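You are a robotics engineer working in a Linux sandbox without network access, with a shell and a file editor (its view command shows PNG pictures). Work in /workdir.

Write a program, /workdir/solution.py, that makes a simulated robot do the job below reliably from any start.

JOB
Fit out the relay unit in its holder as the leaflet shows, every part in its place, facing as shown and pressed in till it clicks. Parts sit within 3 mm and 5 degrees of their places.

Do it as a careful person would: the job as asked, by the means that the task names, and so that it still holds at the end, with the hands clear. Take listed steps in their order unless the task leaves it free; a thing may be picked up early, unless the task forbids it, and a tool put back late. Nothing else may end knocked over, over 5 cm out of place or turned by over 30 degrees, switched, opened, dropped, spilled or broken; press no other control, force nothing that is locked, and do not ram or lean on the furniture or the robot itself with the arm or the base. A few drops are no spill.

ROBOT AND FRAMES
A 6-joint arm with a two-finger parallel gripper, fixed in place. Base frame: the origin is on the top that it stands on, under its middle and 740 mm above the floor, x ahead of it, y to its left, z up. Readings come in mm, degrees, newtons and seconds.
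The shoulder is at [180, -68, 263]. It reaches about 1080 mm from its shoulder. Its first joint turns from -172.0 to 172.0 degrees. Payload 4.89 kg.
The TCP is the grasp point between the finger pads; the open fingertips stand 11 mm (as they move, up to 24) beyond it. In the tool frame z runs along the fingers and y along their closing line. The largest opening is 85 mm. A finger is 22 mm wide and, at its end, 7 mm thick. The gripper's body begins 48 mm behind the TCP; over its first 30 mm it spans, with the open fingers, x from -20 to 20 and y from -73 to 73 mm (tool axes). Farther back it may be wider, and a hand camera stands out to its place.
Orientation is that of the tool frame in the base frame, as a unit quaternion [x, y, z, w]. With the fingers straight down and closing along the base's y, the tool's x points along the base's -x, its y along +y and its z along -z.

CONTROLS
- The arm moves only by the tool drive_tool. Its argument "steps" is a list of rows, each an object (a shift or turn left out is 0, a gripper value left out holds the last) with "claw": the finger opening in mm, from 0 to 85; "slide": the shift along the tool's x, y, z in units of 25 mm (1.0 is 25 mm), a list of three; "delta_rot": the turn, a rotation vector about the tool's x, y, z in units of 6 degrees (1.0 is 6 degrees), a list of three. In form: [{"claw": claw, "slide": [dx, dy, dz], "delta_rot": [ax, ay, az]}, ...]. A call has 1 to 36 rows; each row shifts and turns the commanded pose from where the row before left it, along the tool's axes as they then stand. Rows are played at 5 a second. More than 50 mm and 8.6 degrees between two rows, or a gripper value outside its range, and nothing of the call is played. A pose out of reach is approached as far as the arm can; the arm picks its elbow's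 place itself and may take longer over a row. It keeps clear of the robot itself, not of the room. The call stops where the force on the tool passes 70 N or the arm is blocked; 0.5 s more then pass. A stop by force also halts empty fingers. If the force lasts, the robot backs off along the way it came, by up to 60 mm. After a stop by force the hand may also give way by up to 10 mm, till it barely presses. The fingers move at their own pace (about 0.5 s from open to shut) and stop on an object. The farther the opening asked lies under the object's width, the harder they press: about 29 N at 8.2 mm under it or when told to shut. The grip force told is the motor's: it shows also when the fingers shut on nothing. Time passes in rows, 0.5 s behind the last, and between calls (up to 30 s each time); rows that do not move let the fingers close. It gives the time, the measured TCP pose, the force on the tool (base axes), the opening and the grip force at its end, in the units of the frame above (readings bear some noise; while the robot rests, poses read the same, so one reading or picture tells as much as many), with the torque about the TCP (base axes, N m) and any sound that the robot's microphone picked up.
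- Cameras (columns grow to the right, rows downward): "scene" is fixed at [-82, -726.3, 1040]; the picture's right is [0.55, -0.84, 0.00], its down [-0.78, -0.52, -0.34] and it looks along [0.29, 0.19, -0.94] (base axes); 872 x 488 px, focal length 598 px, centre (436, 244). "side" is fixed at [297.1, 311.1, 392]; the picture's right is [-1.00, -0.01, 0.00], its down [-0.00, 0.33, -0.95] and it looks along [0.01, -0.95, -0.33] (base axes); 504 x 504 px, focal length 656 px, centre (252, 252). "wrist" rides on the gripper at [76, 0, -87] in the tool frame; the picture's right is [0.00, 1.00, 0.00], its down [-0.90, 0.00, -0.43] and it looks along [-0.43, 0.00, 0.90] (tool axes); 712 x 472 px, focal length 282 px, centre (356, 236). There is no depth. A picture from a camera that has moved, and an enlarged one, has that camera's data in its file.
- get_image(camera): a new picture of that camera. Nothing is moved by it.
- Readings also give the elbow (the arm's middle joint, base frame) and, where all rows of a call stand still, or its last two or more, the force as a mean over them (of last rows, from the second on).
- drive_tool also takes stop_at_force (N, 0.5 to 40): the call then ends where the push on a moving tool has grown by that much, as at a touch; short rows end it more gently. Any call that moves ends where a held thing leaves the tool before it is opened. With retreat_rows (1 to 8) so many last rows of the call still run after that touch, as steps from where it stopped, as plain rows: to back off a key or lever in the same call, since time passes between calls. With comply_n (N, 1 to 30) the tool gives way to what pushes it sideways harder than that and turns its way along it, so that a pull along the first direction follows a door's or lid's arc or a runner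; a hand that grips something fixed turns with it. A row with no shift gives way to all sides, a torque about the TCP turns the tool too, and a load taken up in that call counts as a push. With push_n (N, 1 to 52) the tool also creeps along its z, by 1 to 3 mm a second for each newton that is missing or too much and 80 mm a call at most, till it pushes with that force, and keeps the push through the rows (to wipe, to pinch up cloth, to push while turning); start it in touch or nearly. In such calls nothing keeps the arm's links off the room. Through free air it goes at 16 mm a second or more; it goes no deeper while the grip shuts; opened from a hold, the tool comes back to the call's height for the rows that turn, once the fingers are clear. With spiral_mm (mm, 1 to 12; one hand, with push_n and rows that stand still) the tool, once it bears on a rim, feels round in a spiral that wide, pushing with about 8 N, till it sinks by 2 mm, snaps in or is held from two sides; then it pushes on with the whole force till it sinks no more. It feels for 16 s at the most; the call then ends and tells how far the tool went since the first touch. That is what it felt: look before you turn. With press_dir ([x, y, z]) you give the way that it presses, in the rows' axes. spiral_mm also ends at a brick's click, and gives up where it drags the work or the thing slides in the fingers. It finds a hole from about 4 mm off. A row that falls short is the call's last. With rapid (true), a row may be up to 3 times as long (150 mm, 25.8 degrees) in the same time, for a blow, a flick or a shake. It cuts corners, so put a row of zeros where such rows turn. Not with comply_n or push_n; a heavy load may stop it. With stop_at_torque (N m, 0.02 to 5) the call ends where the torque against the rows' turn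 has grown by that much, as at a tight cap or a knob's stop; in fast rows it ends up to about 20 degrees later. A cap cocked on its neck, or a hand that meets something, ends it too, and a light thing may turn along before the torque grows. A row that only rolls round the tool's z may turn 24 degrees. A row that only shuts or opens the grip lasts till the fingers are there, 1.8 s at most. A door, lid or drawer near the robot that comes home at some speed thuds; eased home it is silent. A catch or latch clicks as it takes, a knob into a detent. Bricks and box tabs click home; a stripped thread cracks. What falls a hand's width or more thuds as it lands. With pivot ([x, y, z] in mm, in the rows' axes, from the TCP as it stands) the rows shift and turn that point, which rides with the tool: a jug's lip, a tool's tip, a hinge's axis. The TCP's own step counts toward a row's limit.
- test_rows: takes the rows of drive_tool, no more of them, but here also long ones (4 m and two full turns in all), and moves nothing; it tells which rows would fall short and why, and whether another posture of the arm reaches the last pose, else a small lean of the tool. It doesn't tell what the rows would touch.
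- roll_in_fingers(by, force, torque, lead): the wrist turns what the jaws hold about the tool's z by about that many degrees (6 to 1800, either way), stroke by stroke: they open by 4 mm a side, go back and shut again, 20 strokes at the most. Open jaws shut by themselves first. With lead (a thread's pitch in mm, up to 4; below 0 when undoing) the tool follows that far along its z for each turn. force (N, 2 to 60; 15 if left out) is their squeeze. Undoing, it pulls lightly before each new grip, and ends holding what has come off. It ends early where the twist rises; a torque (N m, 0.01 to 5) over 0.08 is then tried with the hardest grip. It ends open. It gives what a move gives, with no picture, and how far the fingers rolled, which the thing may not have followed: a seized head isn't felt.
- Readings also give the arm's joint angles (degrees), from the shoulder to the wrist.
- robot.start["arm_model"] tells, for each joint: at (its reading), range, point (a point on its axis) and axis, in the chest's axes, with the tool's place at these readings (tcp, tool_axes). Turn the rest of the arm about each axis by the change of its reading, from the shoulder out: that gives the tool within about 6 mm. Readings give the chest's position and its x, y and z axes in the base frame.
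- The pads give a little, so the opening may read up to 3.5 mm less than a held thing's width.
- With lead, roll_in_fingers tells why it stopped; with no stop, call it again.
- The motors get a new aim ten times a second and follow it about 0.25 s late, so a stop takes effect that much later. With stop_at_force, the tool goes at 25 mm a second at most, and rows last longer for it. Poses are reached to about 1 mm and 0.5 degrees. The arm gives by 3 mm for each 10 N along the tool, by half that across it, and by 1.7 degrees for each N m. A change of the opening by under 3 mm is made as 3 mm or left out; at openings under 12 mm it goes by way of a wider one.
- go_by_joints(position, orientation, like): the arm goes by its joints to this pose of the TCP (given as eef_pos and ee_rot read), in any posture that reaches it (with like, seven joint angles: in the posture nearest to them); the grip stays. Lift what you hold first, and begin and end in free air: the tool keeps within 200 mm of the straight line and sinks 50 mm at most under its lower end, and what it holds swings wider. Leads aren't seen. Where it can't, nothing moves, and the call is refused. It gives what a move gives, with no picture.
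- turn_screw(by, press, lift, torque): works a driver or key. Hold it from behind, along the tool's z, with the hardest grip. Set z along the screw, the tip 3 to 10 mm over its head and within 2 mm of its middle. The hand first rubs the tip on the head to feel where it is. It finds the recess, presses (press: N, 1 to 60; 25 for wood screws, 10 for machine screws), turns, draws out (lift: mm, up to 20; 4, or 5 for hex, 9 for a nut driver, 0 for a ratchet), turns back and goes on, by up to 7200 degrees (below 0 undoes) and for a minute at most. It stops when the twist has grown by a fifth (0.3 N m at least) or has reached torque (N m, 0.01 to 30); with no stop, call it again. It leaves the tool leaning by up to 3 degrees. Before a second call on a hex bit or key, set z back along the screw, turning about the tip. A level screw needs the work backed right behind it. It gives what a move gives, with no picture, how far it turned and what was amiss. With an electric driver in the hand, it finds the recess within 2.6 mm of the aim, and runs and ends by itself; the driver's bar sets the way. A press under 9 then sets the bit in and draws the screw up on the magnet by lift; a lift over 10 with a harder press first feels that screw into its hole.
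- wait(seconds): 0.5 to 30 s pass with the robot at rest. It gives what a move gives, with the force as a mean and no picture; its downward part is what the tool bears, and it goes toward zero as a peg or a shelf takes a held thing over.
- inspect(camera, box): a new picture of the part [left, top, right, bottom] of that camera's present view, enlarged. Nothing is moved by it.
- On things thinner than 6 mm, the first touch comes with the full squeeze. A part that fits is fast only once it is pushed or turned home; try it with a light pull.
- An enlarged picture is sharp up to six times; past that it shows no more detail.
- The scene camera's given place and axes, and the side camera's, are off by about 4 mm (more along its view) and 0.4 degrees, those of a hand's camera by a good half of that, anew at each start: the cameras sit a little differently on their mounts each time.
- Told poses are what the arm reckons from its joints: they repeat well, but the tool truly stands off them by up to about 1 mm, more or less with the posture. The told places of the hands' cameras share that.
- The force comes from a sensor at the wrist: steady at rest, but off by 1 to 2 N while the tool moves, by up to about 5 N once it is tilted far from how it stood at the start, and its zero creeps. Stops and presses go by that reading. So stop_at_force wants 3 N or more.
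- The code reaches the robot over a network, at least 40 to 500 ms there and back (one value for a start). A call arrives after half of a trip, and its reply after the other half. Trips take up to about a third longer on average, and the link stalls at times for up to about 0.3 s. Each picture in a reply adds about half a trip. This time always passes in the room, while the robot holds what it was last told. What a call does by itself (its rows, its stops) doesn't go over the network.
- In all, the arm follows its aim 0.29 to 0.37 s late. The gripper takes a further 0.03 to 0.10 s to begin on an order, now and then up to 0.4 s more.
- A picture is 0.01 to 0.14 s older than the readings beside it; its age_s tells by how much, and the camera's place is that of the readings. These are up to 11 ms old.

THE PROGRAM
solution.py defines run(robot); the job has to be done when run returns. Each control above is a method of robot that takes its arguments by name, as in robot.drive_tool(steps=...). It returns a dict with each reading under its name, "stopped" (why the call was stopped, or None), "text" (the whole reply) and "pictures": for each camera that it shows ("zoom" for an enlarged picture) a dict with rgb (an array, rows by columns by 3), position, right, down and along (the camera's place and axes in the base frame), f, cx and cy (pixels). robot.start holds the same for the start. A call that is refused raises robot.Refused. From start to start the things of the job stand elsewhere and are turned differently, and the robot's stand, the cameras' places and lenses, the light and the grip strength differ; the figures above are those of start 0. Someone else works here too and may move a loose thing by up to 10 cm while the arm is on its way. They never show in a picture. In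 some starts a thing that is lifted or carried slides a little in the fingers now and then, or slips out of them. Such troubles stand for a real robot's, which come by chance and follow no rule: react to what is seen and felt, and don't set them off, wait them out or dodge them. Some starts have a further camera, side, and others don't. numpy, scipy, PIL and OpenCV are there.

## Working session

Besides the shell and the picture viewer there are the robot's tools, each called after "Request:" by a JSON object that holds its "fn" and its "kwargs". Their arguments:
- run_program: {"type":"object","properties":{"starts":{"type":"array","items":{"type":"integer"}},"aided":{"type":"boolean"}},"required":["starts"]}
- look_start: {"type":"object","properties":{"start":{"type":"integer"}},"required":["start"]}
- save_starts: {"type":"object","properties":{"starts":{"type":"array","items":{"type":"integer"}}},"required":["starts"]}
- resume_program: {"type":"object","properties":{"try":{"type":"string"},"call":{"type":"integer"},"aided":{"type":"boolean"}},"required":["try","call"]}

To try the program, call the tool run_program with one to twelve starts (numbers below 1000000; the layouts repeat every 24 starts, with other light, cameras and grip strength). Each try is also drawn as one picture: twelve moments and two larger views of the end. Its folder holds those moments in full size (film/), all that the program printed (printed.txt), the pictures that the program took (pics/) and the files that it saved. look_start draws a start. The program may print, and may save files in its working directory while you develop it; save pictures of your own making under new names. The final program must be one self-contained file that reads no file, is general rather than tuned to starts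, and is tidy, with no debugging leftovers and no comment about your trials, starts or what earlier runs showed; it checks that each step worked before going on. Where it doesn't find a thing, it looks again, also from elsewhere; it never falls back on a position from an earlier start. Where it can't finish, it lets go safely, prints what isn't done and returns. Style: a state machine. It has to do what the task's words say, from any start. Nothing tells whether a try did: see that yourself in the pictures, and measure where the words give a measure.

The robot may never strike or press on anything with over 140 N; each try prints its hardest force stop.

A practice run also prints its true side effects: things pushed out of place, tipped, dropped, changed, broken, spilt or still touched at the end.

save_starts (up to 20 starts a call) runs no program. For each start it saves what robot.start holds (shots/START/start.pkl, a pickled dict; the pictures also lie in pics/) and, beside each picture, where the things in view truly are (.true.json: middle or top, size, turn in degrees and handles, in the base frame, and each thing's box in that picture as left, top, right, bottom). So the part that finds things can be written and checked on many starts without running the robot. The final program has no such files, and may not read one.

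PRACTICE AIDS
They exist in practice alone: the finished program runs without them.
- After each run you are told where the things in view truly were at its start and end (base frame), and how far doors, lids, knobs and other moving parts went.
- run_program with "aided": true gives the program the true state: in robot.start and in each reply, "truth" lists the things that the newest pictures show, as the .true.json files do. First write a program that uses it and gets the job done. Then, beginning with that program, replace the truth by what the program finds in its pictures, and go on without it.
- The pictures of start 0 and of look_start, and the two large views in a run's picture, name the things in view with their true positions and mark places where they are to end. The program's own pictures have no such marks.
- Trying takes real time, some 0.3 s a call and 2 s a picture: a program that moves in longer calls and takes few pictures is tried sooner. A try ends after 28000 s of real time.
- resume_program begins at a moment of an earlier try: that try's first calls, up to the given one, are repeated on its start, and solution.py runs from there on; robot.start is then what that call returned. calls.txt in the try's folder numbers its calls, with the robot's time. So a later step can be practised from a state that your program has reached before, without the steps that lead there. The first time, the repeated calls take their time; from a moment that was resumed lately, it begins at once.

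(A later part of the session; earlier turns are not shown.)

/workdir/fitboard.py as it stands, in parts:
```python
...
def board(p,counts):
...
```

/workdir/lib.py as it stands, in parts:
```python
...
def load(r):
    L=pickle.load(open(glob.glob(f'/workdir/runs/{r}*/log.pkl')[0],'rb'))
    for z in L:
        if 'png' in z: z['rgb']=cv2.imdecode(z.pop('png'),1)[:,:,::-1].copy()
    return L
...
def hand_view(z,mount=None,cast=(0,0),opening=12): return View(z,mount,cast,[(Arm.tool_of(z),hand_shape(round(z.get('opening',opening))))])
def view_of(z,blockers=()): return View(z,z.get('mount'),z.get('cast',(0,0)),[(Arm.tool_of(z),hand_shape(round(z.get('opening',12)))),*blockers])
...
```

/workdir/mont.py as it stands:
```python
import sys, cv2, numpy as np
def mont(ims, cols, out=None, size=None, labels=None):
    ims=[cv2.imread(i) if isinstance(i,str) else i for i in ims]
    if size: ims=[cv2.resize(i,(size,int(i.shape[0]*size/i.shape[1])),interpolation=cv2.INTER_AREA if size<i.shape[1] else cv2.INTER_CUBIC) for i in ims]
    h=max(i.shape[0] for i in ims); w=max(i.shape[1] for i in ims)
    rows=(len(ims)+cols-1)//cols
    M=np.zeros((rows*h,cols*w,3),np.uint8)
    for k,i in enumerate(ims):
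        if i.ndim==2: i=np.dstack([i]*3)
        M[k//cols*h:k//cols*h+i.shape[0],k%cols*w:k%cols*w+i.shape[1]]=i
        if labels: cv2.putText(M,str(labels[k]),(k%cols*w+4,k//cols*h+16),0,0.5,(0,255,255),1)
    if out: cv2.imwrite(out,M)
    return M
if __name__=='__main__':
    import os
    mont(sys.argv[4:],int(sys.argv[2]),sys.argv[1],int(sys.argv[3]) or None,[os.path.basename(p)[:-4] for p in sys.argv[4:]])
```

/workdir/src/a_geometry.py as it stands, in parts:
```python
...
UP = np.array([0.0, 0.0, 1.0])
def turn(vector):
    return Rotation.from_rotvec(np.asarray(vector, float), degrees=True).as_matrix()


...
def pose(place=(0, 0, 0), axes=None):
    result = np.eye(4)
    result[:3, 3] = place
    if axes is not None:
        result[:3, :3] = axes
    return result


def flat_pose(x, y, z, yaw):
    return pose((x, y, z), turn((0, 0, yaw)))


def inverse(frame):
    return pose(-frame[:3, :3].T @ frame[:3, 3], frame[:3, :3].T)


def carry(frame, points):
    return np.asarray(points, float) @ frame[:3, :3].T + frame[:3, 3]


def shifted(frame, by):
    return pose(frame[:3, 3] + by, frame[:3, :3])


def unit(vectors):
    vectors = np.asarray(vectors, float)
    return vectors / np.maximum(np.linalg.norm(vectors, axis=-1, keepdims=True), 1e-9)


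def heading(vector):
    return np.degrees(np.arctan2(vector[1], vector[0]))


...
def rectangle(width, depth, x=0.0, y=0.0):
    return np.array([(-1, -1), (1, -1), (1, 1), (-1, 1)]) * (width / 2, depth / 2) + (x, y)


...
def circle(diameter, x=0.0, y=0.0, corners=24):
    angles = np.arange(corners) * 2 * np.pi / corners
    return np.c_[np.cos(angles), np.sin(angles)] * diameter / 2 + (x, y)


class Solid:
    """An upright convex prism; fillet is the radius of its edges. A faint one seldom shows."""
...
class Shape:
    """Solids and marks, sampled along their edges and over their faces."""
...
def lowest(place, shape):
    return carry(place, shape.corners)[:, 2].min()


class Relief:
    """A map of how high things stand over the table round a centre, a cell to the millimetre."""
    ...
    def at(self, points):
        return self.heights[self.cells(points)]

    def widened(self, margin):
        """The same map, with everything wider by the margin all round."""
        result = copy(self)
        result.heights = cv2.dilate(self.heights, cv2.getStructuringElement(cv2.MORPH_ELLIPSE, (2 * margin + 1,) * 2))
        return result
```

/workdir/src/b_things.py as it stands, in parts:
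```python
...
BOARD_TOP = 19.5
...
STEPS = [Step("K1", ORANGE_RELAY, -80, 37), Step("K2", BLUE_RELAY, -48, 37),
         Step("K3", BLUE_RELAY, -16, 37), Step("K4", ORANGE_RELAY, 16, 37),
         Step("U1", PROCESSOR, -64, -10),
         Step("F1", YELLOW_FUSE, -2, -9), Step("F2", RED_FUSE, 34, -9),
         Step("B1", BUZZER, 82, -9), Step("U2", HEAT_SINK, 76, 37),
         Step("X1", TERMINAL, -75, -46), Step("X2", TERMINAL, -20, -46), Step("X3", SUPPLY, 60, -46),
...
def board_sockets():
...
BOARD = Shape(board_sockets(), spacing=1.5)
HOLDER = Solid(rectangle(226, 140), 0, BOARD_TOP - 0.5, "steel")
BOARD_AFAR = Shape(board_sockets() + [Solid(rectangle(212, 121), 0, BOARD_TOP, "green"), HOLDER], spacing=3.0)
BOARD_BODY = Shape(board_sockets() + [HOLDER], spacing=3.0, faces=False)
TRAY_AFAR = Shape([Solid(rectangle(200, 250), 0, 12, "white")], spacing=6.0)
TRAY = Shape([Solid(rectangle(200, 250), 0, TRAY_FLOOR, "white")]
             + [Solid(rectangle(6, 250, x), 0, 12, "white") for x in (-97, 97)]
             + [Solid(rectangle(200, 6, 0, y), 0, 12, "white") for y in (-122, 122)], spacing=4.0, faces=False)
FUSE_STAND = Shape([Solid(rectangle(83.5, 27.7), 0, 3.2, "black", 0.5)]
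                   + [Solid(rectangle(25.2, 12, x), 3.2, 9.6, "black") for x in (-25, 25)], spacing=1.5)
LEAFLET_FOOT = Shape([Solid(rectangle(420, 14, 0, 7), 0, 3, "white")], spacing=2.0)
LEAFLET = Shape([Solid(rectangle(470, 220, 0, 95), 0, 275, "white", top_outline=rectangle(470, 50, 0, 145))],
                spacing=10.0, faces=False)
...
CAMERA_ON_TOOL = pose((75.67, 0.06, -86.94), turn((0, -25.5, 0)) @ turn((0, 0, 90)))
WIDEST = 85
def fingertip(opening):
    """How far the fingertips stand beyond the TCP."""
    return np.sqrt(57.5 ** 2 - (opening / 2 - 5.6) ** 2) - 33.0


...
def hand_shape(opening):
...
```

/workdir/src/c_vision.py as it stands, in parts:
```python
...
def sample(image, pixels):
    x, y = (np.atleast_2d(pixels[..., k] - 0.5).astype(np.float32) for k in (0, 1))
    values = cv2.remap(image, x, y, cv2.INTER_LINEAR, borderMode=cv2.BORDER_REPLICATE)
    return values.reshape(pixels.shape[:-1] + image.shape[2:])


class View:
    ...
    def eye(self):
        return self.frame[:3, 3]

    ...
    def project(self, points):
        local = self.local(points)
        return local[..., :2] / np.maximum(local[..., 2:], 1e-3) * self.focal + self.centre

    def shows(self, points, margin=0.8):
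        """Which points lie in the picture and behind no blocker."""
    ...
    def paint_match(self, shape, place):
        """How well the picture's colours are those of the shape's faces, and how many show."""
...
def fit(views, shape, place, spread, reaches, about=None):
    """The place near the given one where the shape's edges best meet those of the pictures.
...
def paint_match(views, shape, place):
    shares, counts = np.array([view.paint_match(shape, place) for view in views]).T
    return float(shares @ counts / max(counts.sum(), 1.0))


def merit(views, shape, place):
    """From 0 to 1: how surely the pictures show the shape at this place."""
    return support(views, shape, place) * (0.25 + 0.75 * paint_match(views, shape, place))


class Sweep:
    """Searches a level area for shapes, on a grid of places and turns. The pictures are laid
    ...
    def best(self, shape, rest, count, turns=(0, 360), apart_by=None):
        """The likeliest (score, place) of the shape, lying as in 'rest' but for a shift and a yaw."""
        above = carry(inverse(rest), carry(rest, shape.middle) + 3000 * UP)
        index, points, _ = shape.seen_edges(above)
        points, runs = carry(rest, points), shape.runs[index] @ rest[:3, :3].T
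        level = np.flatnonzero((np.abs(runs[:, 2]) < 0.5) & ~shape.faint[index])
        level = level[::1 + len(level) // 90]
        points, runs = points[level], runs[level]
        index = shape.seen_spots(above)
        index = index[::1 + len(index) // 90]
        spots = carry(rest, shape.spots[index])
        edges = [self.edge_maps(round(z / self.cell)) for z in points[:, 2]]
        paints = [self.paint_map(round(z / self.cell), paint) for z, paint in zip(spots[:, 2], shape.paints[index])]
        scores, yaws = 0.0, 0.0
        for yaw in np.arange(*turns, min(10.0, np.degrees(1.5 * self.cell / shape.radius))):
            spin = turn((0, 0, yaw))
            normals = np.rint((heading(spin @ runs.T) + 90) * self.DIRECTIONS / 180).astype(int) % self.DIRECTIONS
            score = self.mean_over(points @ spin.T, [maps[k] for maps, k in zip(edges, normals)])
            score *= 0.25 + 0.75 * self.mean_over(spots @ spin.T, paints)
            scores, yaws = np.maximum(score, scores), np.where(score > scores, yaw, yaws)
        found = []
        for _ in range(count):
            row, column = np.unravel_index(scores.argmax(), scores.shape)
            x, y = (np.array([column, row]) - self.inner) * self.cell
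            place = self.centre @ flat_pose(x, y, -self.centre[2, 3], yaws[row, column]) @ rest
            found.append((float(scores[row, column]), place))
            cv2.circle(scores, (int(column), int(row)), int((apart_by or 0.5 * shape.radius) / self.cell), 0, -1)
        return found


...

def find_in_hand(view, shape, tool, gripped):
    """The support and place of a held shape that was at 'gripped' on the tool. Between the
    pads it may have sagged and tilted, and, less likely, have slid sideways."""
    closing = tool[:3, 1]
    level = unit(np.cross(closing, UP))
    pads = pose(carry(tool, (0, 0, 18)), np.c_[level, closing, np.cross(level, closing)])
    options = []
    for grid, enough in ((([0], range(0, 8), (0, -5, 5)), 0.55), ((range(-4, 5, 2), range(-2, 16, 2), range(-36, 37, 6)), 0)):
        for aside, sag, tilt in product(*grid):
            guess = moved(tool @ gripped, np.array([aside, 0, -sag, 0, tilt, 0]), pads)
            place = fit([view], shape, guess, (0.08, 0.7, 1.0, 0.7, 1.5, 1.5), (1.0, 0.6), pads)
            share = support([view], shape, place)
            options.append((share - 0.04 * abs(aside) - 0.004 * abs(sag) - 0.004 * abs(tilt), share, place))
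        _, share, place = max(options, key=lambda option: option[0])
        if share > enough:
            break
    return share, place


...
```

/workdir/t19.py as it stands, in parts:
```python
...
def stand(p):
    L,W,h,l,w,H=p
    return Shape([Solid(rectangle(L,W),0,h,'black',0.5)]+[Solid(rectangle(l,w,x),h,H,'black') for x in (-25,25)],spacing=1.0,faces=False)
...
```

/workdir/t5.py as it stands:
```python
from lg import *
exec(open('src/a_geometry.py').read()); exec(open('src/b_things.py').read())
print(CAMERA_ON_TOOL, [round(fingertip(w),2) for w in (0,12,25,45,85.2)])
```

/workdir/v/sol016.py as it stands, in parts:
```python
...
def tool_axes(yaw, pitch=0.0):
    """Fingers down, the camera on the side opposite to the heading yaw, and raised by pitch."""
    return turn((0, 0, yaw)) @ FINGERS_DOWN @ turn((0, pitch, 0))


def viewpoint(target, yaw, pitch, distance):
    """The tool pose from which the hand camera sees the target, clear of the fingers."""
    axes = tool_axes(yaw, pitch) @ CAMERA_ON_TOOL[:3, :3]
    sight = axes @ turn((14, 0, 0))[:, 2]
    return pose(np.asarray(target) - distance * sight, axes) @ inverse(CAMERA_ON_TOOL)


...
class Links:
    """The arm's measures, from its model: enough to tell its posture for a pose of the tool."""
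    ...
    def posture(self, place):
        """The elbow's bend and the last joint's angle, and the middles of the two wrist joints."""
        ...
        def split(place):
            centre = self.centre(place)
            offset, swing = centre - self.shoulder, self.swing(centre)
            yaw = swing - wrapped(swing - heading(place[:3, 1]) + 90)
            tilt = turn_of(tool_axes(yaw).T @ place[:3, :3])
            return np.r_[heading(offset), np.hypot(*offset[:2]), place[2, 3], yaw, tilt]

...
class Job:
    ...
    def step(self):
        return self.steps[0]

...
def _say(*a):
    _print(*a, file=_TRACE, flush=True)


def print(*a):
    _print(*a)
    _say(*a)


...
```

View /workdir/v/a.png

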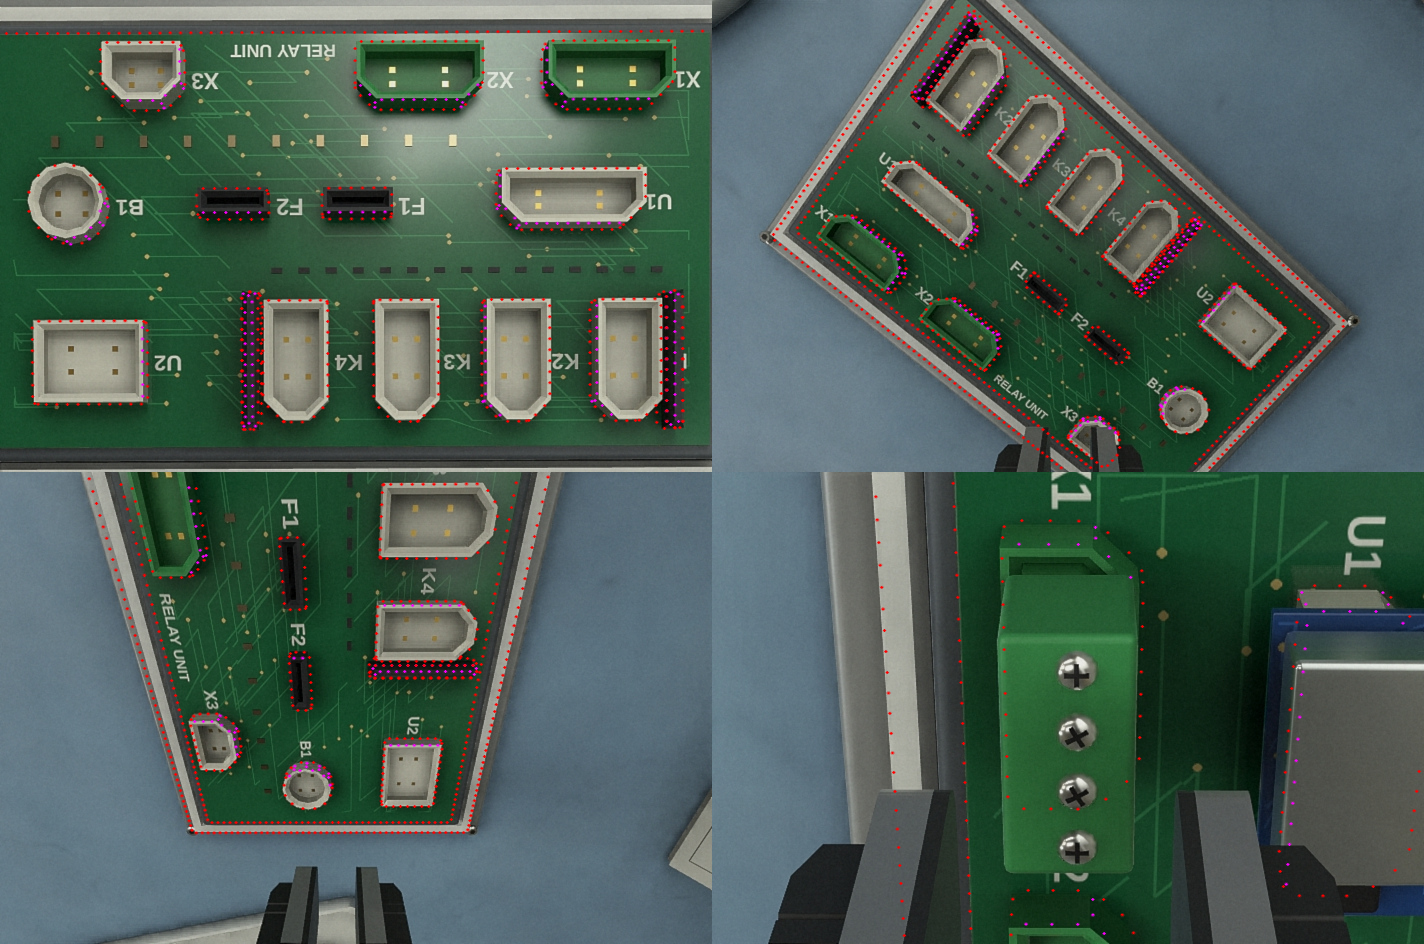

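```bash
cd /workdir && python3 - <<'E'
def sub(p,old,new,count=1):
    s=open(p).read(); assert old in s,(p,old); open(p,'w').write(s.replace(old,new,count))
p='src/b_things.py'
sub(p,'''BOARD_BODY = Shape(board_sockets() + [HOLDER], spacing=3.0, faces=False)''','''BOARD_BODY = Shape(board_sockets() + [HOLDER, Solid(rectangle(240, 154), 0, 5, "steel")], spacing=3.0, faces=False)''')
sub(p,'''HOLDER = Solid(rectangle(226, 140), 0, BOARD_TOP - 0.5, "steel")''','''HOLDER = Solid(rectangle(228, 140), 0, BOARD_TOP - 0.2, "steel")''')
p='src/c_vision.py'
sub(p,'''level = np.flatnonzero((np.abs(runs[:, 2]) < 0.5) & ~shape.faint[index])''','''level = np.flatnonzero((np.abs(runs[:, 2]) < 0.65) & ~shape.faint[index])''')
sub(p,'''def find_in_hand(''','''def locate(views, kind, near):
    """The merit and place of a part within 20 mm of a point, however it lies or leans. The
    first picture, from above, gives likely turns; the others tell how far off it is."""
    shape, steps = kind.shape, np.arange(70) + 0.5
    sweep = Sweep(views[:1], pose(near * (1, 1, 0)), (20, 20), max(1.0, shape.radius / 25), 1.1 * shape.radius)
    tilts = [turn((np.degrees(np.arccos(1 - 2 * step / len(steps))), 0, 0)) @ turn((0, 0, 137.5 * step)) for step in steps]
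    guesses = [guess for axes in [rest[:3, :3] for rest in [kind.upright, *kind.rests]] + tilts
               for guess in sweep.best(shape, pose(near[2] * UP - axes @ shape.middle, axes), 1)]
    found = []
    for _, guess in sorted(guesses, key=lambda guess: -guess[0])[:24]:
        middle = carry(guess, shape.middle)
        sight = (views[0].eye - middle) / (views[0].eye - middle)[2]
        guess = max((shifted(guess, (height - middle[2]) * sight) for height in np.arange(2, 42 + shape.radius, 2)),
                    key=lambda place: merit(views[1:], shape, place) + 0.3 * paint_match(views[1:], shape, place))
        for reaches in ((3.0, 2.0, 1.5), (1.5, 1.0, 0.7, 0.5)):
            guess = fit(views, shape, guess, (2, 2, 2, 6, 6, 6), reaches, pose(carry(guess, shape.middle)))
        found.append((merit(views, shape, guess) + 0.02 * guess[2, 2], guess))
    return max(found, key=lambda option: option[0])


def nought_side(view, place):
    """On which side of a fuse's top the nought of its rating stands: 1 for its right, -1 for
    its left, and 0 where the picture doesn't tell."""
    x, y = np.meshgrid(np.arange(-45, 46) / 10, np.arange(-26, 27) / 10)
    top = carry(place, np.dstack([x, y, np.full(x.shape, 19.0)]))
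    if unit(view.eye - top[26, 45]) @ place[:3, 2] < 0.35 or view.shows(top.reshape(-1, 3)).mean() < 0.8:
        return 0
    colours = sample(view.rgb, view.project(top)).astype(np.float32) + 4
    ink = colours.min(axis=2) / colours.max(axis=2)
    ring = (np.hypot(x / 1.6, y / 2.4) < 1) & (np.hypot(x / 0.65, y / 1.6) > 1)
    match = cv2.matchTemplate(ink, cv2.GaussianBlur(ring.astype(np.float32), (0, 0), 2)[6:-6, 28:-28], cv2.TM_CCOEFF_NORMED)
    left, right = match[:, :20].max(), match[:, -20:].max()
    return int(np.sign(right - left)) if max(left, right) > 0.55 and abs(right - left) > 0.15 else 0


def clutter(view, points):
    """How unevenly the picture looks along a grid of points; a bare table gives next to nothing."""
    if not view.shows(points.reshape(-1, 3)).all():
        return np.inf
    tone = sample(view.tone, view.project(points))
    return max(np.percentile(np.linalg.norm(np.diff(tone, axis=axis), axis=2), 99.5) for axis in (0, 1))


def find_in_hand(''')
E
cat > src/e_plan.py <<'E'


# --------------------------------------------------------------------------------------
# What is known of the bench, and choosing grasps and views on it
# --------------------------------------------------------------------------------------

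CLEAR_HEIGHT = 60.0
LEAST_PITCH, MOST_PITCH = -33, 67

# Room for the hand, ample or tight: the jaws' play round a part, the margins to the side and
# below, and the cost of making do with it.
ROOMS = (9.0, 2, 2.0, 0.0), (5.0, 1, 0.9, 4.0)


class Part:
    def __init__(self, kind, place):
        self.kind, self.place = kind, place

    @property
    def body(self):
        return self.place, self.kind.shape

    @property
    def middle(self):
        return carry(self.place, self.kind.shape.middle)


def pitch_of(axes):
    return np.degrees(np.arctan2(axes[2, 0], -axes[2, 2]))


def opened(width, play):
    return round(max(width + play, 13.0))


def underside(axes, *openings):
    """Points on the hand's lower side, from the TCP, as high up as things on the bench reach."""
    found = []
    for opening in openings:
        shape = hand_shape(round(opening))
        found += [shape.points[np.minimum(shape.left @ axes[2], shape.right @ axes[2]) < -0.2],
                  shape.spots[shape.facing @ axes[2] < -0.2]]
    points = np.concatenate(found) @ axes.T
    return points[points[:, 2] < points[:, 2].min() + CLEAR_HEIGHT].astype(np.float32)


class Hold:
    """The jaws at one turn round a part: the tool's axes and the places that it may have, in the
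    part's frame, so that the pads lie on the part's body and on nothing else of it."""

    def __init__(self, kind, axis, side, angle):
        shape, box, closing = kind.shape, kind.boxes[axis], side * np.eye(3)[axis]
        middle, half = box.mean(axis=1), np.diff(box, axis=1)[:, 0] / 2
        pointing = turn(closing * angle) @ np.eye(3)[axis - 1]
        self.axes, self.width = np.c_[np.cross(closing, pointing), closing, pointing], 2 * half[axis]
        face = np.insert(np.mgrid[-7:8, -7:8].reshape(2, -1).T / 7.5, axis, 0, axis=1) * half @ self.axes
        points = (shape.points - middle) @ self.axes
        proud = points[np.abs(points[:, 1]) > half[axis] + 0.7]
        places, costs = [], []
        for offset in range(-12, 13, 3):
            stop = proud[np.abs(proud[:, 0] - offset) < 12, 2].min(initial=np.inf) - 1.8
            depths = np.arange(min(face[:, 2].max() + 1, points[:, 2].min() + 18.5, stop), face[:, 2].min(), -0.75)
            covered = (np.abs(face[:, 0] - offset) < 10.5) & (face[:, 2] < depths[:, None] - 0.5)
            for depth, area in zip(depths, covered.mean(axis=1) * 4 * np.prod(half) / half[axis]):
                if area > 8:
                    places.append(middle + self.axes @ (offset, 0, depth - fingertip(self.width)))
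                    costs.append(self.width / 10 + 100 / area + abs(offset) / 15)
        self.places, self.costs = np.reshape(places, (-1, 3)), np.array(costs)


@lru_cache(maxsize=None)
def holds_of(kind):
    holds = [Hold(kind, axis, side, angle) for axis, side, angle in product(range(3), (1, -1), range(0, 360, 5))
             if np.diff(kind.boxes[axis][axis]) < 70]
    return [hold for hold in holds if len(hold.costs)]


class Move:
    """Taking a part with the tool at 'tool' in its frame, and putting it at the goal."""

    def __init__(self, tool, width, goal, openings, last):
        self.tool, self.width, self.goal, self.last = tool, width, goal, last
        self.pick_opening, self.release_opening = openings


class Bench:
    """The places of the board, the trays, the leaflet, the fuse stand and the loose parts."""

    def __init__(self, links, board, trays, leaflet, fitted):
        self.links, self.board, self.trays, self.leaflet = links, board, trays, leaflet
        self.fitted, self.parts, self.stands, self.bare_spot = fitted, [], [], None

    def loose(self, kind):
        return [part for part in self.parts if part.kind is kind]

    def missing(self, kind):
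        return sum(step.kind is kind for step in STEPS if step not in self.fitted) - len(self.loose(kind))

    def bodies(self, but=None):
        seated = [(self.board @ step.seat, step.kind.shape) for step in self.fitted]
        return seated + [part.body for part in self.parts if part is not but]

    def relief(self, but=None):
        fixed = [(self.board, BOARD_BODY)] + [(tray, TRAY) for tray in self.trays]
        return Relief(self.board[:3, 3], fixed + [(stand, FUSE_STAND) for stand in self.stands] + self.bodies(but))

    def spares_leaflet(self, tool):
        back, (stand,) = inverse(self.leaflet), LEAFLET.solids
        hand, wrist = carry(back @ tool, hand_shape(WIDEST // 2).points[::4]), carry(back, self.links.posture(tool)[2:])
        return stand.depth(hand).max() < 0 and stand.depth(wrist).max() < -60

    def strain(self, tool):
        """What it costs to have the tool there; infinite if the arm can't, or would meet the leaflet."""
        return self.links.strain(tool) if self.spares_leaflet(tool) else np.inf

    def effort(self, tool):
        """What it costs to work with the tool there, and to come down to there from above."""
        if not LEAST_PITCH < pitch_of(tool) < MOST_PITCH or abs(tool[2, 1]) > 0.55:
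            return np.inf
        lean = abs(pitch_of(tool)) / 20 + 5 * abs(tool[2, 1]) + max(0.0, tool[:3, 0] @ self.board[:3, 1])
        return lean + max(self.strain(tool), self.strain(shifted(tool, CLEAR_HEIGHT * UP)))

    def vantages(self, target, distance, pitch=25, side=0, unlike=()):
        """Tool poses from which the camera sees the target, the best first. side turns the camera's
        place round the target, from the board's front; unlike are views to differ from."""
        ways = []
        for swerve, lean in product(range(-150, 181, 30), range(-25, 46, 10)):
            tool = viewpoint(target, heading(self.board[:3, 1]) + side + swerve, lean, distance)
            sight = unit((tool @ CAMERA_ON_TOOL)[:3, 3] - target)
            if all(sight @ unit(view.eye - target) < 0.9 for view in unlike):
                ways.append((abs(swerve) / 25 + abs(pitch - lean) / 20 + self.strain(tool), tool))
        return [tool for cost, tool in sorted(ways, key=lambda way: way[0]) if np.isfinite(cost)]

    def drags(self, part):
        """Tool poses from which to which the shut fingers, pressing on the part, can draw it
        away from what hems it in; the best first."""
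        relief, top = self.relief(part), carry(part.place, part.kind.shape.corners)[:, 2].max()
        floor, wide = lowest(*part.body), relief.widened(1)
        around = np.concatenate([circle(2 * share * (part.kind.shape.radius + 14)) for share in (0.3, 0.5, 0.7, 0.85, 1)])
        way = min((np.outer(np.arange(6, 31, 3), turn((0, 0, yaw))[:, 0]) for yaw in range(0, 360, 15)),
                  key=lambda way: np.clip(relief.at(part.middle[:2] + way[:, None, :2] + around) - floor, 0, 10).sum())
        ways = []
        for yaw, pitch, aside in product(range(0, 360, 15), range(-30, 31, 10), (0, 0.5, 1)):
            points = underside(tool_axes(yaw, pitch), 0)
            tip = points[points[:, 2] < points[:, 2].min() + 0.3].mean(axis=0)
            tool = pose(part.middle * (1, 1, 0) + top * UP + aside * way[0] - tip, tool_axes(yaw, pitch))
            swept = tool[:3, 3] + points + np.r_[np.zeros((1, 3)), way][:, None]
            if (swept[..., 2] - wide.at(swept)).min() > 0.5:
                ways.append((2 * aside + self.effort(tool) + self.effort(shifted(tool, way[-1])), tool))
        return [(tool, shifted(tool, way[-1])) for cost, tool in sorted(ways, key=lambda way: way[0]) if np.isfinite(cost)]


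class Planner:
    """Finds the cheapest chain of moves that brings a part to its seat, by way of the given halts."""

    A_MOVE = 6.0

    def __init__(self, bench, part, seat, halts=()):
        self.bench, self.places, self.holds = bench, [part.place, seat, *halts], holds_of(part.kind)
        relief = bench.relief(part)
        self.reliefs = [relief.widened(side) for _, side, _, _ in ROOMS]
        self.owners = np.concatenate([np.full(len(hold.costs), k) for k, hold in enumerate(self.holds)])
        self.spots = np.concatenate([hold.places for hold in self.holds])
        self.own_costs = self.A_MOVE + np.concatenate([hold.costs for hold in self.holds])
        table = [np.concatenate([self.rate(place, hold, place is seat) for hold in self.holds], axis=1) for place in self.places]
        self.costs, self.plays = np.moveaxis(table, 1, 0)

    def rate(self, place, hold, seated):
        """The cost of each of the hold's grasps on the part at this place, and the jaws' play there."""
        costs, plays = result = np.full((2, len(hold.costs)), np.inf, np.float32)
        axes, spots = place[:3, :3] @ hold.axes, carry(place, hold.places).astype(np.float32)
        effort = self.bench.effort(pose(spots[hold.costs.argmin()], axes))
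        if seated:
            effort += max(0.0, abs(pitch_of(axes)) - 30) / 4 + (0 if abs(axes[2, 1]) < 0.1 else np.inf)
        for relief, (play, _, below, cost) in zip(self.reliefs, ROOMS) if np.isfinite(effort) else ():
            play, undecided = min(play, 6.0) if seated else play, np.flatnonzero(np.isinf(costs))
            points = spots[undecided, None] + underside(axes, hold.width, opened(hold.width, play))
            fitting = undecided[(points[..., 2] - relief.at(points)).min(axis=1) > below]
            costs[fitting], plays[fitting] = effort + cost, play
        return result

    def first_moves(self):
        """The first move of the best chain; after that, those of the next best, at other turns of the jaws."""
        while True:
            left = np.full(len(self.places), np.inf)
            for _ in range(5):
                left[:2] = np.inf, 0
                onward = self.costs + left[:, None]
                totals = self.costs + self.own_costs + onward.min(axis=0)
                left = totals.min(axis=1)
            if np.isinf(left[0]):
                return
            grasp = totals[0].argmin()
            hold, goal = self.holds[self.owners[grasp]], onward[:, grasp].argmin()
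            openings = [opened(hold.width, play) for play in self.plays[[0, goal], grasp]]
            _say('plan', round(left[0], 1), len(self.places))  # dev
            yield Move(pose(self.spots[grasp], hold.axes), hold.width, self.places[goal], openings, goal == 1)
            self.costs[0, self.owners == self.owners[grasp]] = np.inf
E
cat > t21.py <<'E'
from lib import *
import lib
lib._say=lambda *a: print('   ',*a)
def bench_of(r,upto):
    L=load(r); s=int(r.split('start')[1])%24
    links=Links(pickle.load(open(f'shots/{s}/start.pkl','rb')))
    z=[z for z in L if z.get('tag')=='over'][0]; board=[z for z in L if z.get('step')][-1]['board']; v=hand_view(z)
    trays=[t for _,t in Sweep([v], board, (450, 250), 6, 170).best(TRAY_AFAR, np.eye(4), 2, (-90, 90))]
    leaf=Sweep([v], board @ pose((0, 190, 0)), (200, 90), 4, 220).best(LEAFLET_FOOT, np.eye(4), 1, (-30, 30))[0][1]
    b=Bench(links,board,trays,leaf,STEPS[:upto])
    places={}
    for z in L:
        if z.get('place') is not None: places.setdefault(z['step'],z['place'])
    b.parts=[Part(s.kind,places[s.name]) for s in STEPS[upto:] if s.name in places]
    if 'F2' in places: b.stands=[pose((places['F1'][:3,3]+places['F2'][:3,3])/2*(1,1,0)+4*UP,places['F1'][:3,:3])]
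    return b
def tell(b,part,m):
    print('      pitch',round(pitch_of(part.place@m.tool)),round(pitch_of(m.goal@m.tool)),'w',m.width,'tool',m.tool[:3,3].round(1),'open',m.pick_opening,m.release_opening,'last',m.last,'goal up',m.goal[2,:3].round(1),'cam',(m.goal@m.tool)[:3,0]@b.board[:3,:3])
if __name__=='__main__':
    b=bench_of('016_start14',0); b.fitted=[]
    for st in STEPS:
        part=b.parts[0]; t=time.time(); holds_of(st.kind); t1=time.time(); p=Planner(b,part,b.board@st.seat); m=next(p.first_moves())
        print(st.name,len(p.owners),round(t1-t,1),round(time.time()-t1,1)); tell(b,part,m)
        b.parts.pop(0); b.fitted.append(st)
E
python3 t21.py; python3 - <<'E'
from lib import *
import collections
D=pickle.load(open('v/fuses.pkl','rb'))
print([ (nought_side(view_of(z),p),nought_side(view_of(z),p@flat_pose(0,0,0,180))) for z,p in D])
E
```

```text
    plan 7.6 2
K1 58632 0.7 2.7
      pitch 0 0 w 12.6 tool [ 0.  -2.  37.5] open 22 19 last True goal up [-0.  0.  1.] cam [-0. -1. -0.]
    plan 7.6 2
K2 58632 0.6 1.7
      pitch 0 0 w 12.6 tool [ 0. -2. 33.] open 22 19 last True goal up [-0.  0.  1.] cam [-0. -1. -0.]
    plan 9.4 2
K3 58632 0.0 1.6
      pitch 0 0 w 12.6 tool [ 0. -2. 33.] open 22 19 last True goal up [-0.  0.  1.] cam [-0. -1. -0.]
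    plan 9.1 2
K4 58632 0.0 1.7
      pitch 0 0 w 12.6 tool [ 0.  -2.  37.5] open 22 19 last True goal up [-0.  0.  1.] cam [-0. -1. -0.]
    plan 11.0 2
U1 15310 0.4 0.7
      pitch -15 -15 w 21.0 tool [-10.8   0.   36.5] open 30 27 last True goal up [-0.  0.  1.] cam [-0.96 -0.   -0.26]
    plan 7.8 2
F1 42768 0.6 1.6
      pitch -5 -5 w 5.4 tool [-1.9  0.  34. ] open 14 13 last True goal up [-0.  0.  1.] cam [-0.99 -0.   -0.09]
    plan 7.3 2
F2 42768 0.6 1.1
      pitch 0 0 w 5.4 tool [-0.   0.  33.3] open 14 13 last True goal up [-0.  0.  1.] cam [-1. -0.  0.]
    plan 11.6 2
B1 47768 0.6 1.1
      pitch -20 -20 w 23.0 tool [-7.6  0.  33. ] open 32 29 last True goal up [-0.  0.  1.] cam [-0.94 -0.   -0.34]
    plan 9.2 2
U2 71720 0.8 1.3
      pitch -5 -5 w 24.0 tool [-1.5  0.  33. ] open 33 30 last True goal up [-0.  0.  1.] cam [-0.99 -0.   -0.09]
    plan 7.9 2
X1 69276 0.7 1.8
      pitch 0 0 w 14.9 tool [-0.   0.  32.8] open 24 21 last True goal up [-0.  0.  1.] cam [-1. -0.  0.]
    plan 9.6 2
X2 69276 0.0 1.3
      pitch -15 -15 w 14.9 tool [-5.3  0.  34.8] open 24 21 last True goal up [-0.  0.  1.] cam [-0.96 -0.   -0.26]
    plan 8.2 2
X3 71220 0.7 1.6
      pitch 0 0 w 16.8 tool [ 0.  -0.  32.8] open 26 23 last True goal up [-0.  0.  1.] cam [-0. -1. -0.]
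    plan 10.7 2
rails 20640 0.3 0.5
      pitch 0 0 w 44.8 tool [-0.   0.  36.1] open 54 51 last True goal up [-0.  0.  1.] cam [-1. -0.  0.]
[(1, -1), (1, -1), (0, 0), (0, 0), (1, -1), (1, -1), (1, -1), (0, 0), (0, 0), (1, -1), (1, -1), (1, -1), (0, 0), (0, 0), (1, -1), (1, -1), (1, -1), (0, 0), (0, 0), (1, -1), (1, -1), (1, -1), (0, 0), (0, 0), (1, -1), (1, -1), (1, -1), (0, 0), (0, 0), (1, -1), (1, -1), (1, -1), (0, 0), (0, 0), (1, -1), (1, -1), (1, -1), (0, 0), (0, 0), (1, -1), (1, -1), (1, -1), (0, 0), (0, 0), (1, -1), (1, -1), (1, -1), (0, 0), (0, 0), (1, -1), (1, -1), (1, -1), (0, 0), (0, 0), (1, -1), (1, -1), (1, -1), (0, 0), (0, 0), (1, -1), (1, -1), (1, -1), (0, 0), (0, 0), (1, -1), (1, -1), (1, -1), (0, 0), (0, 0), (1, -1), (1, -1), (1, -1), (0, 0), (0, 0), (1, -1), (1, -1), (1, -1), (0, 0), (0, 0), (1, -1)]
```

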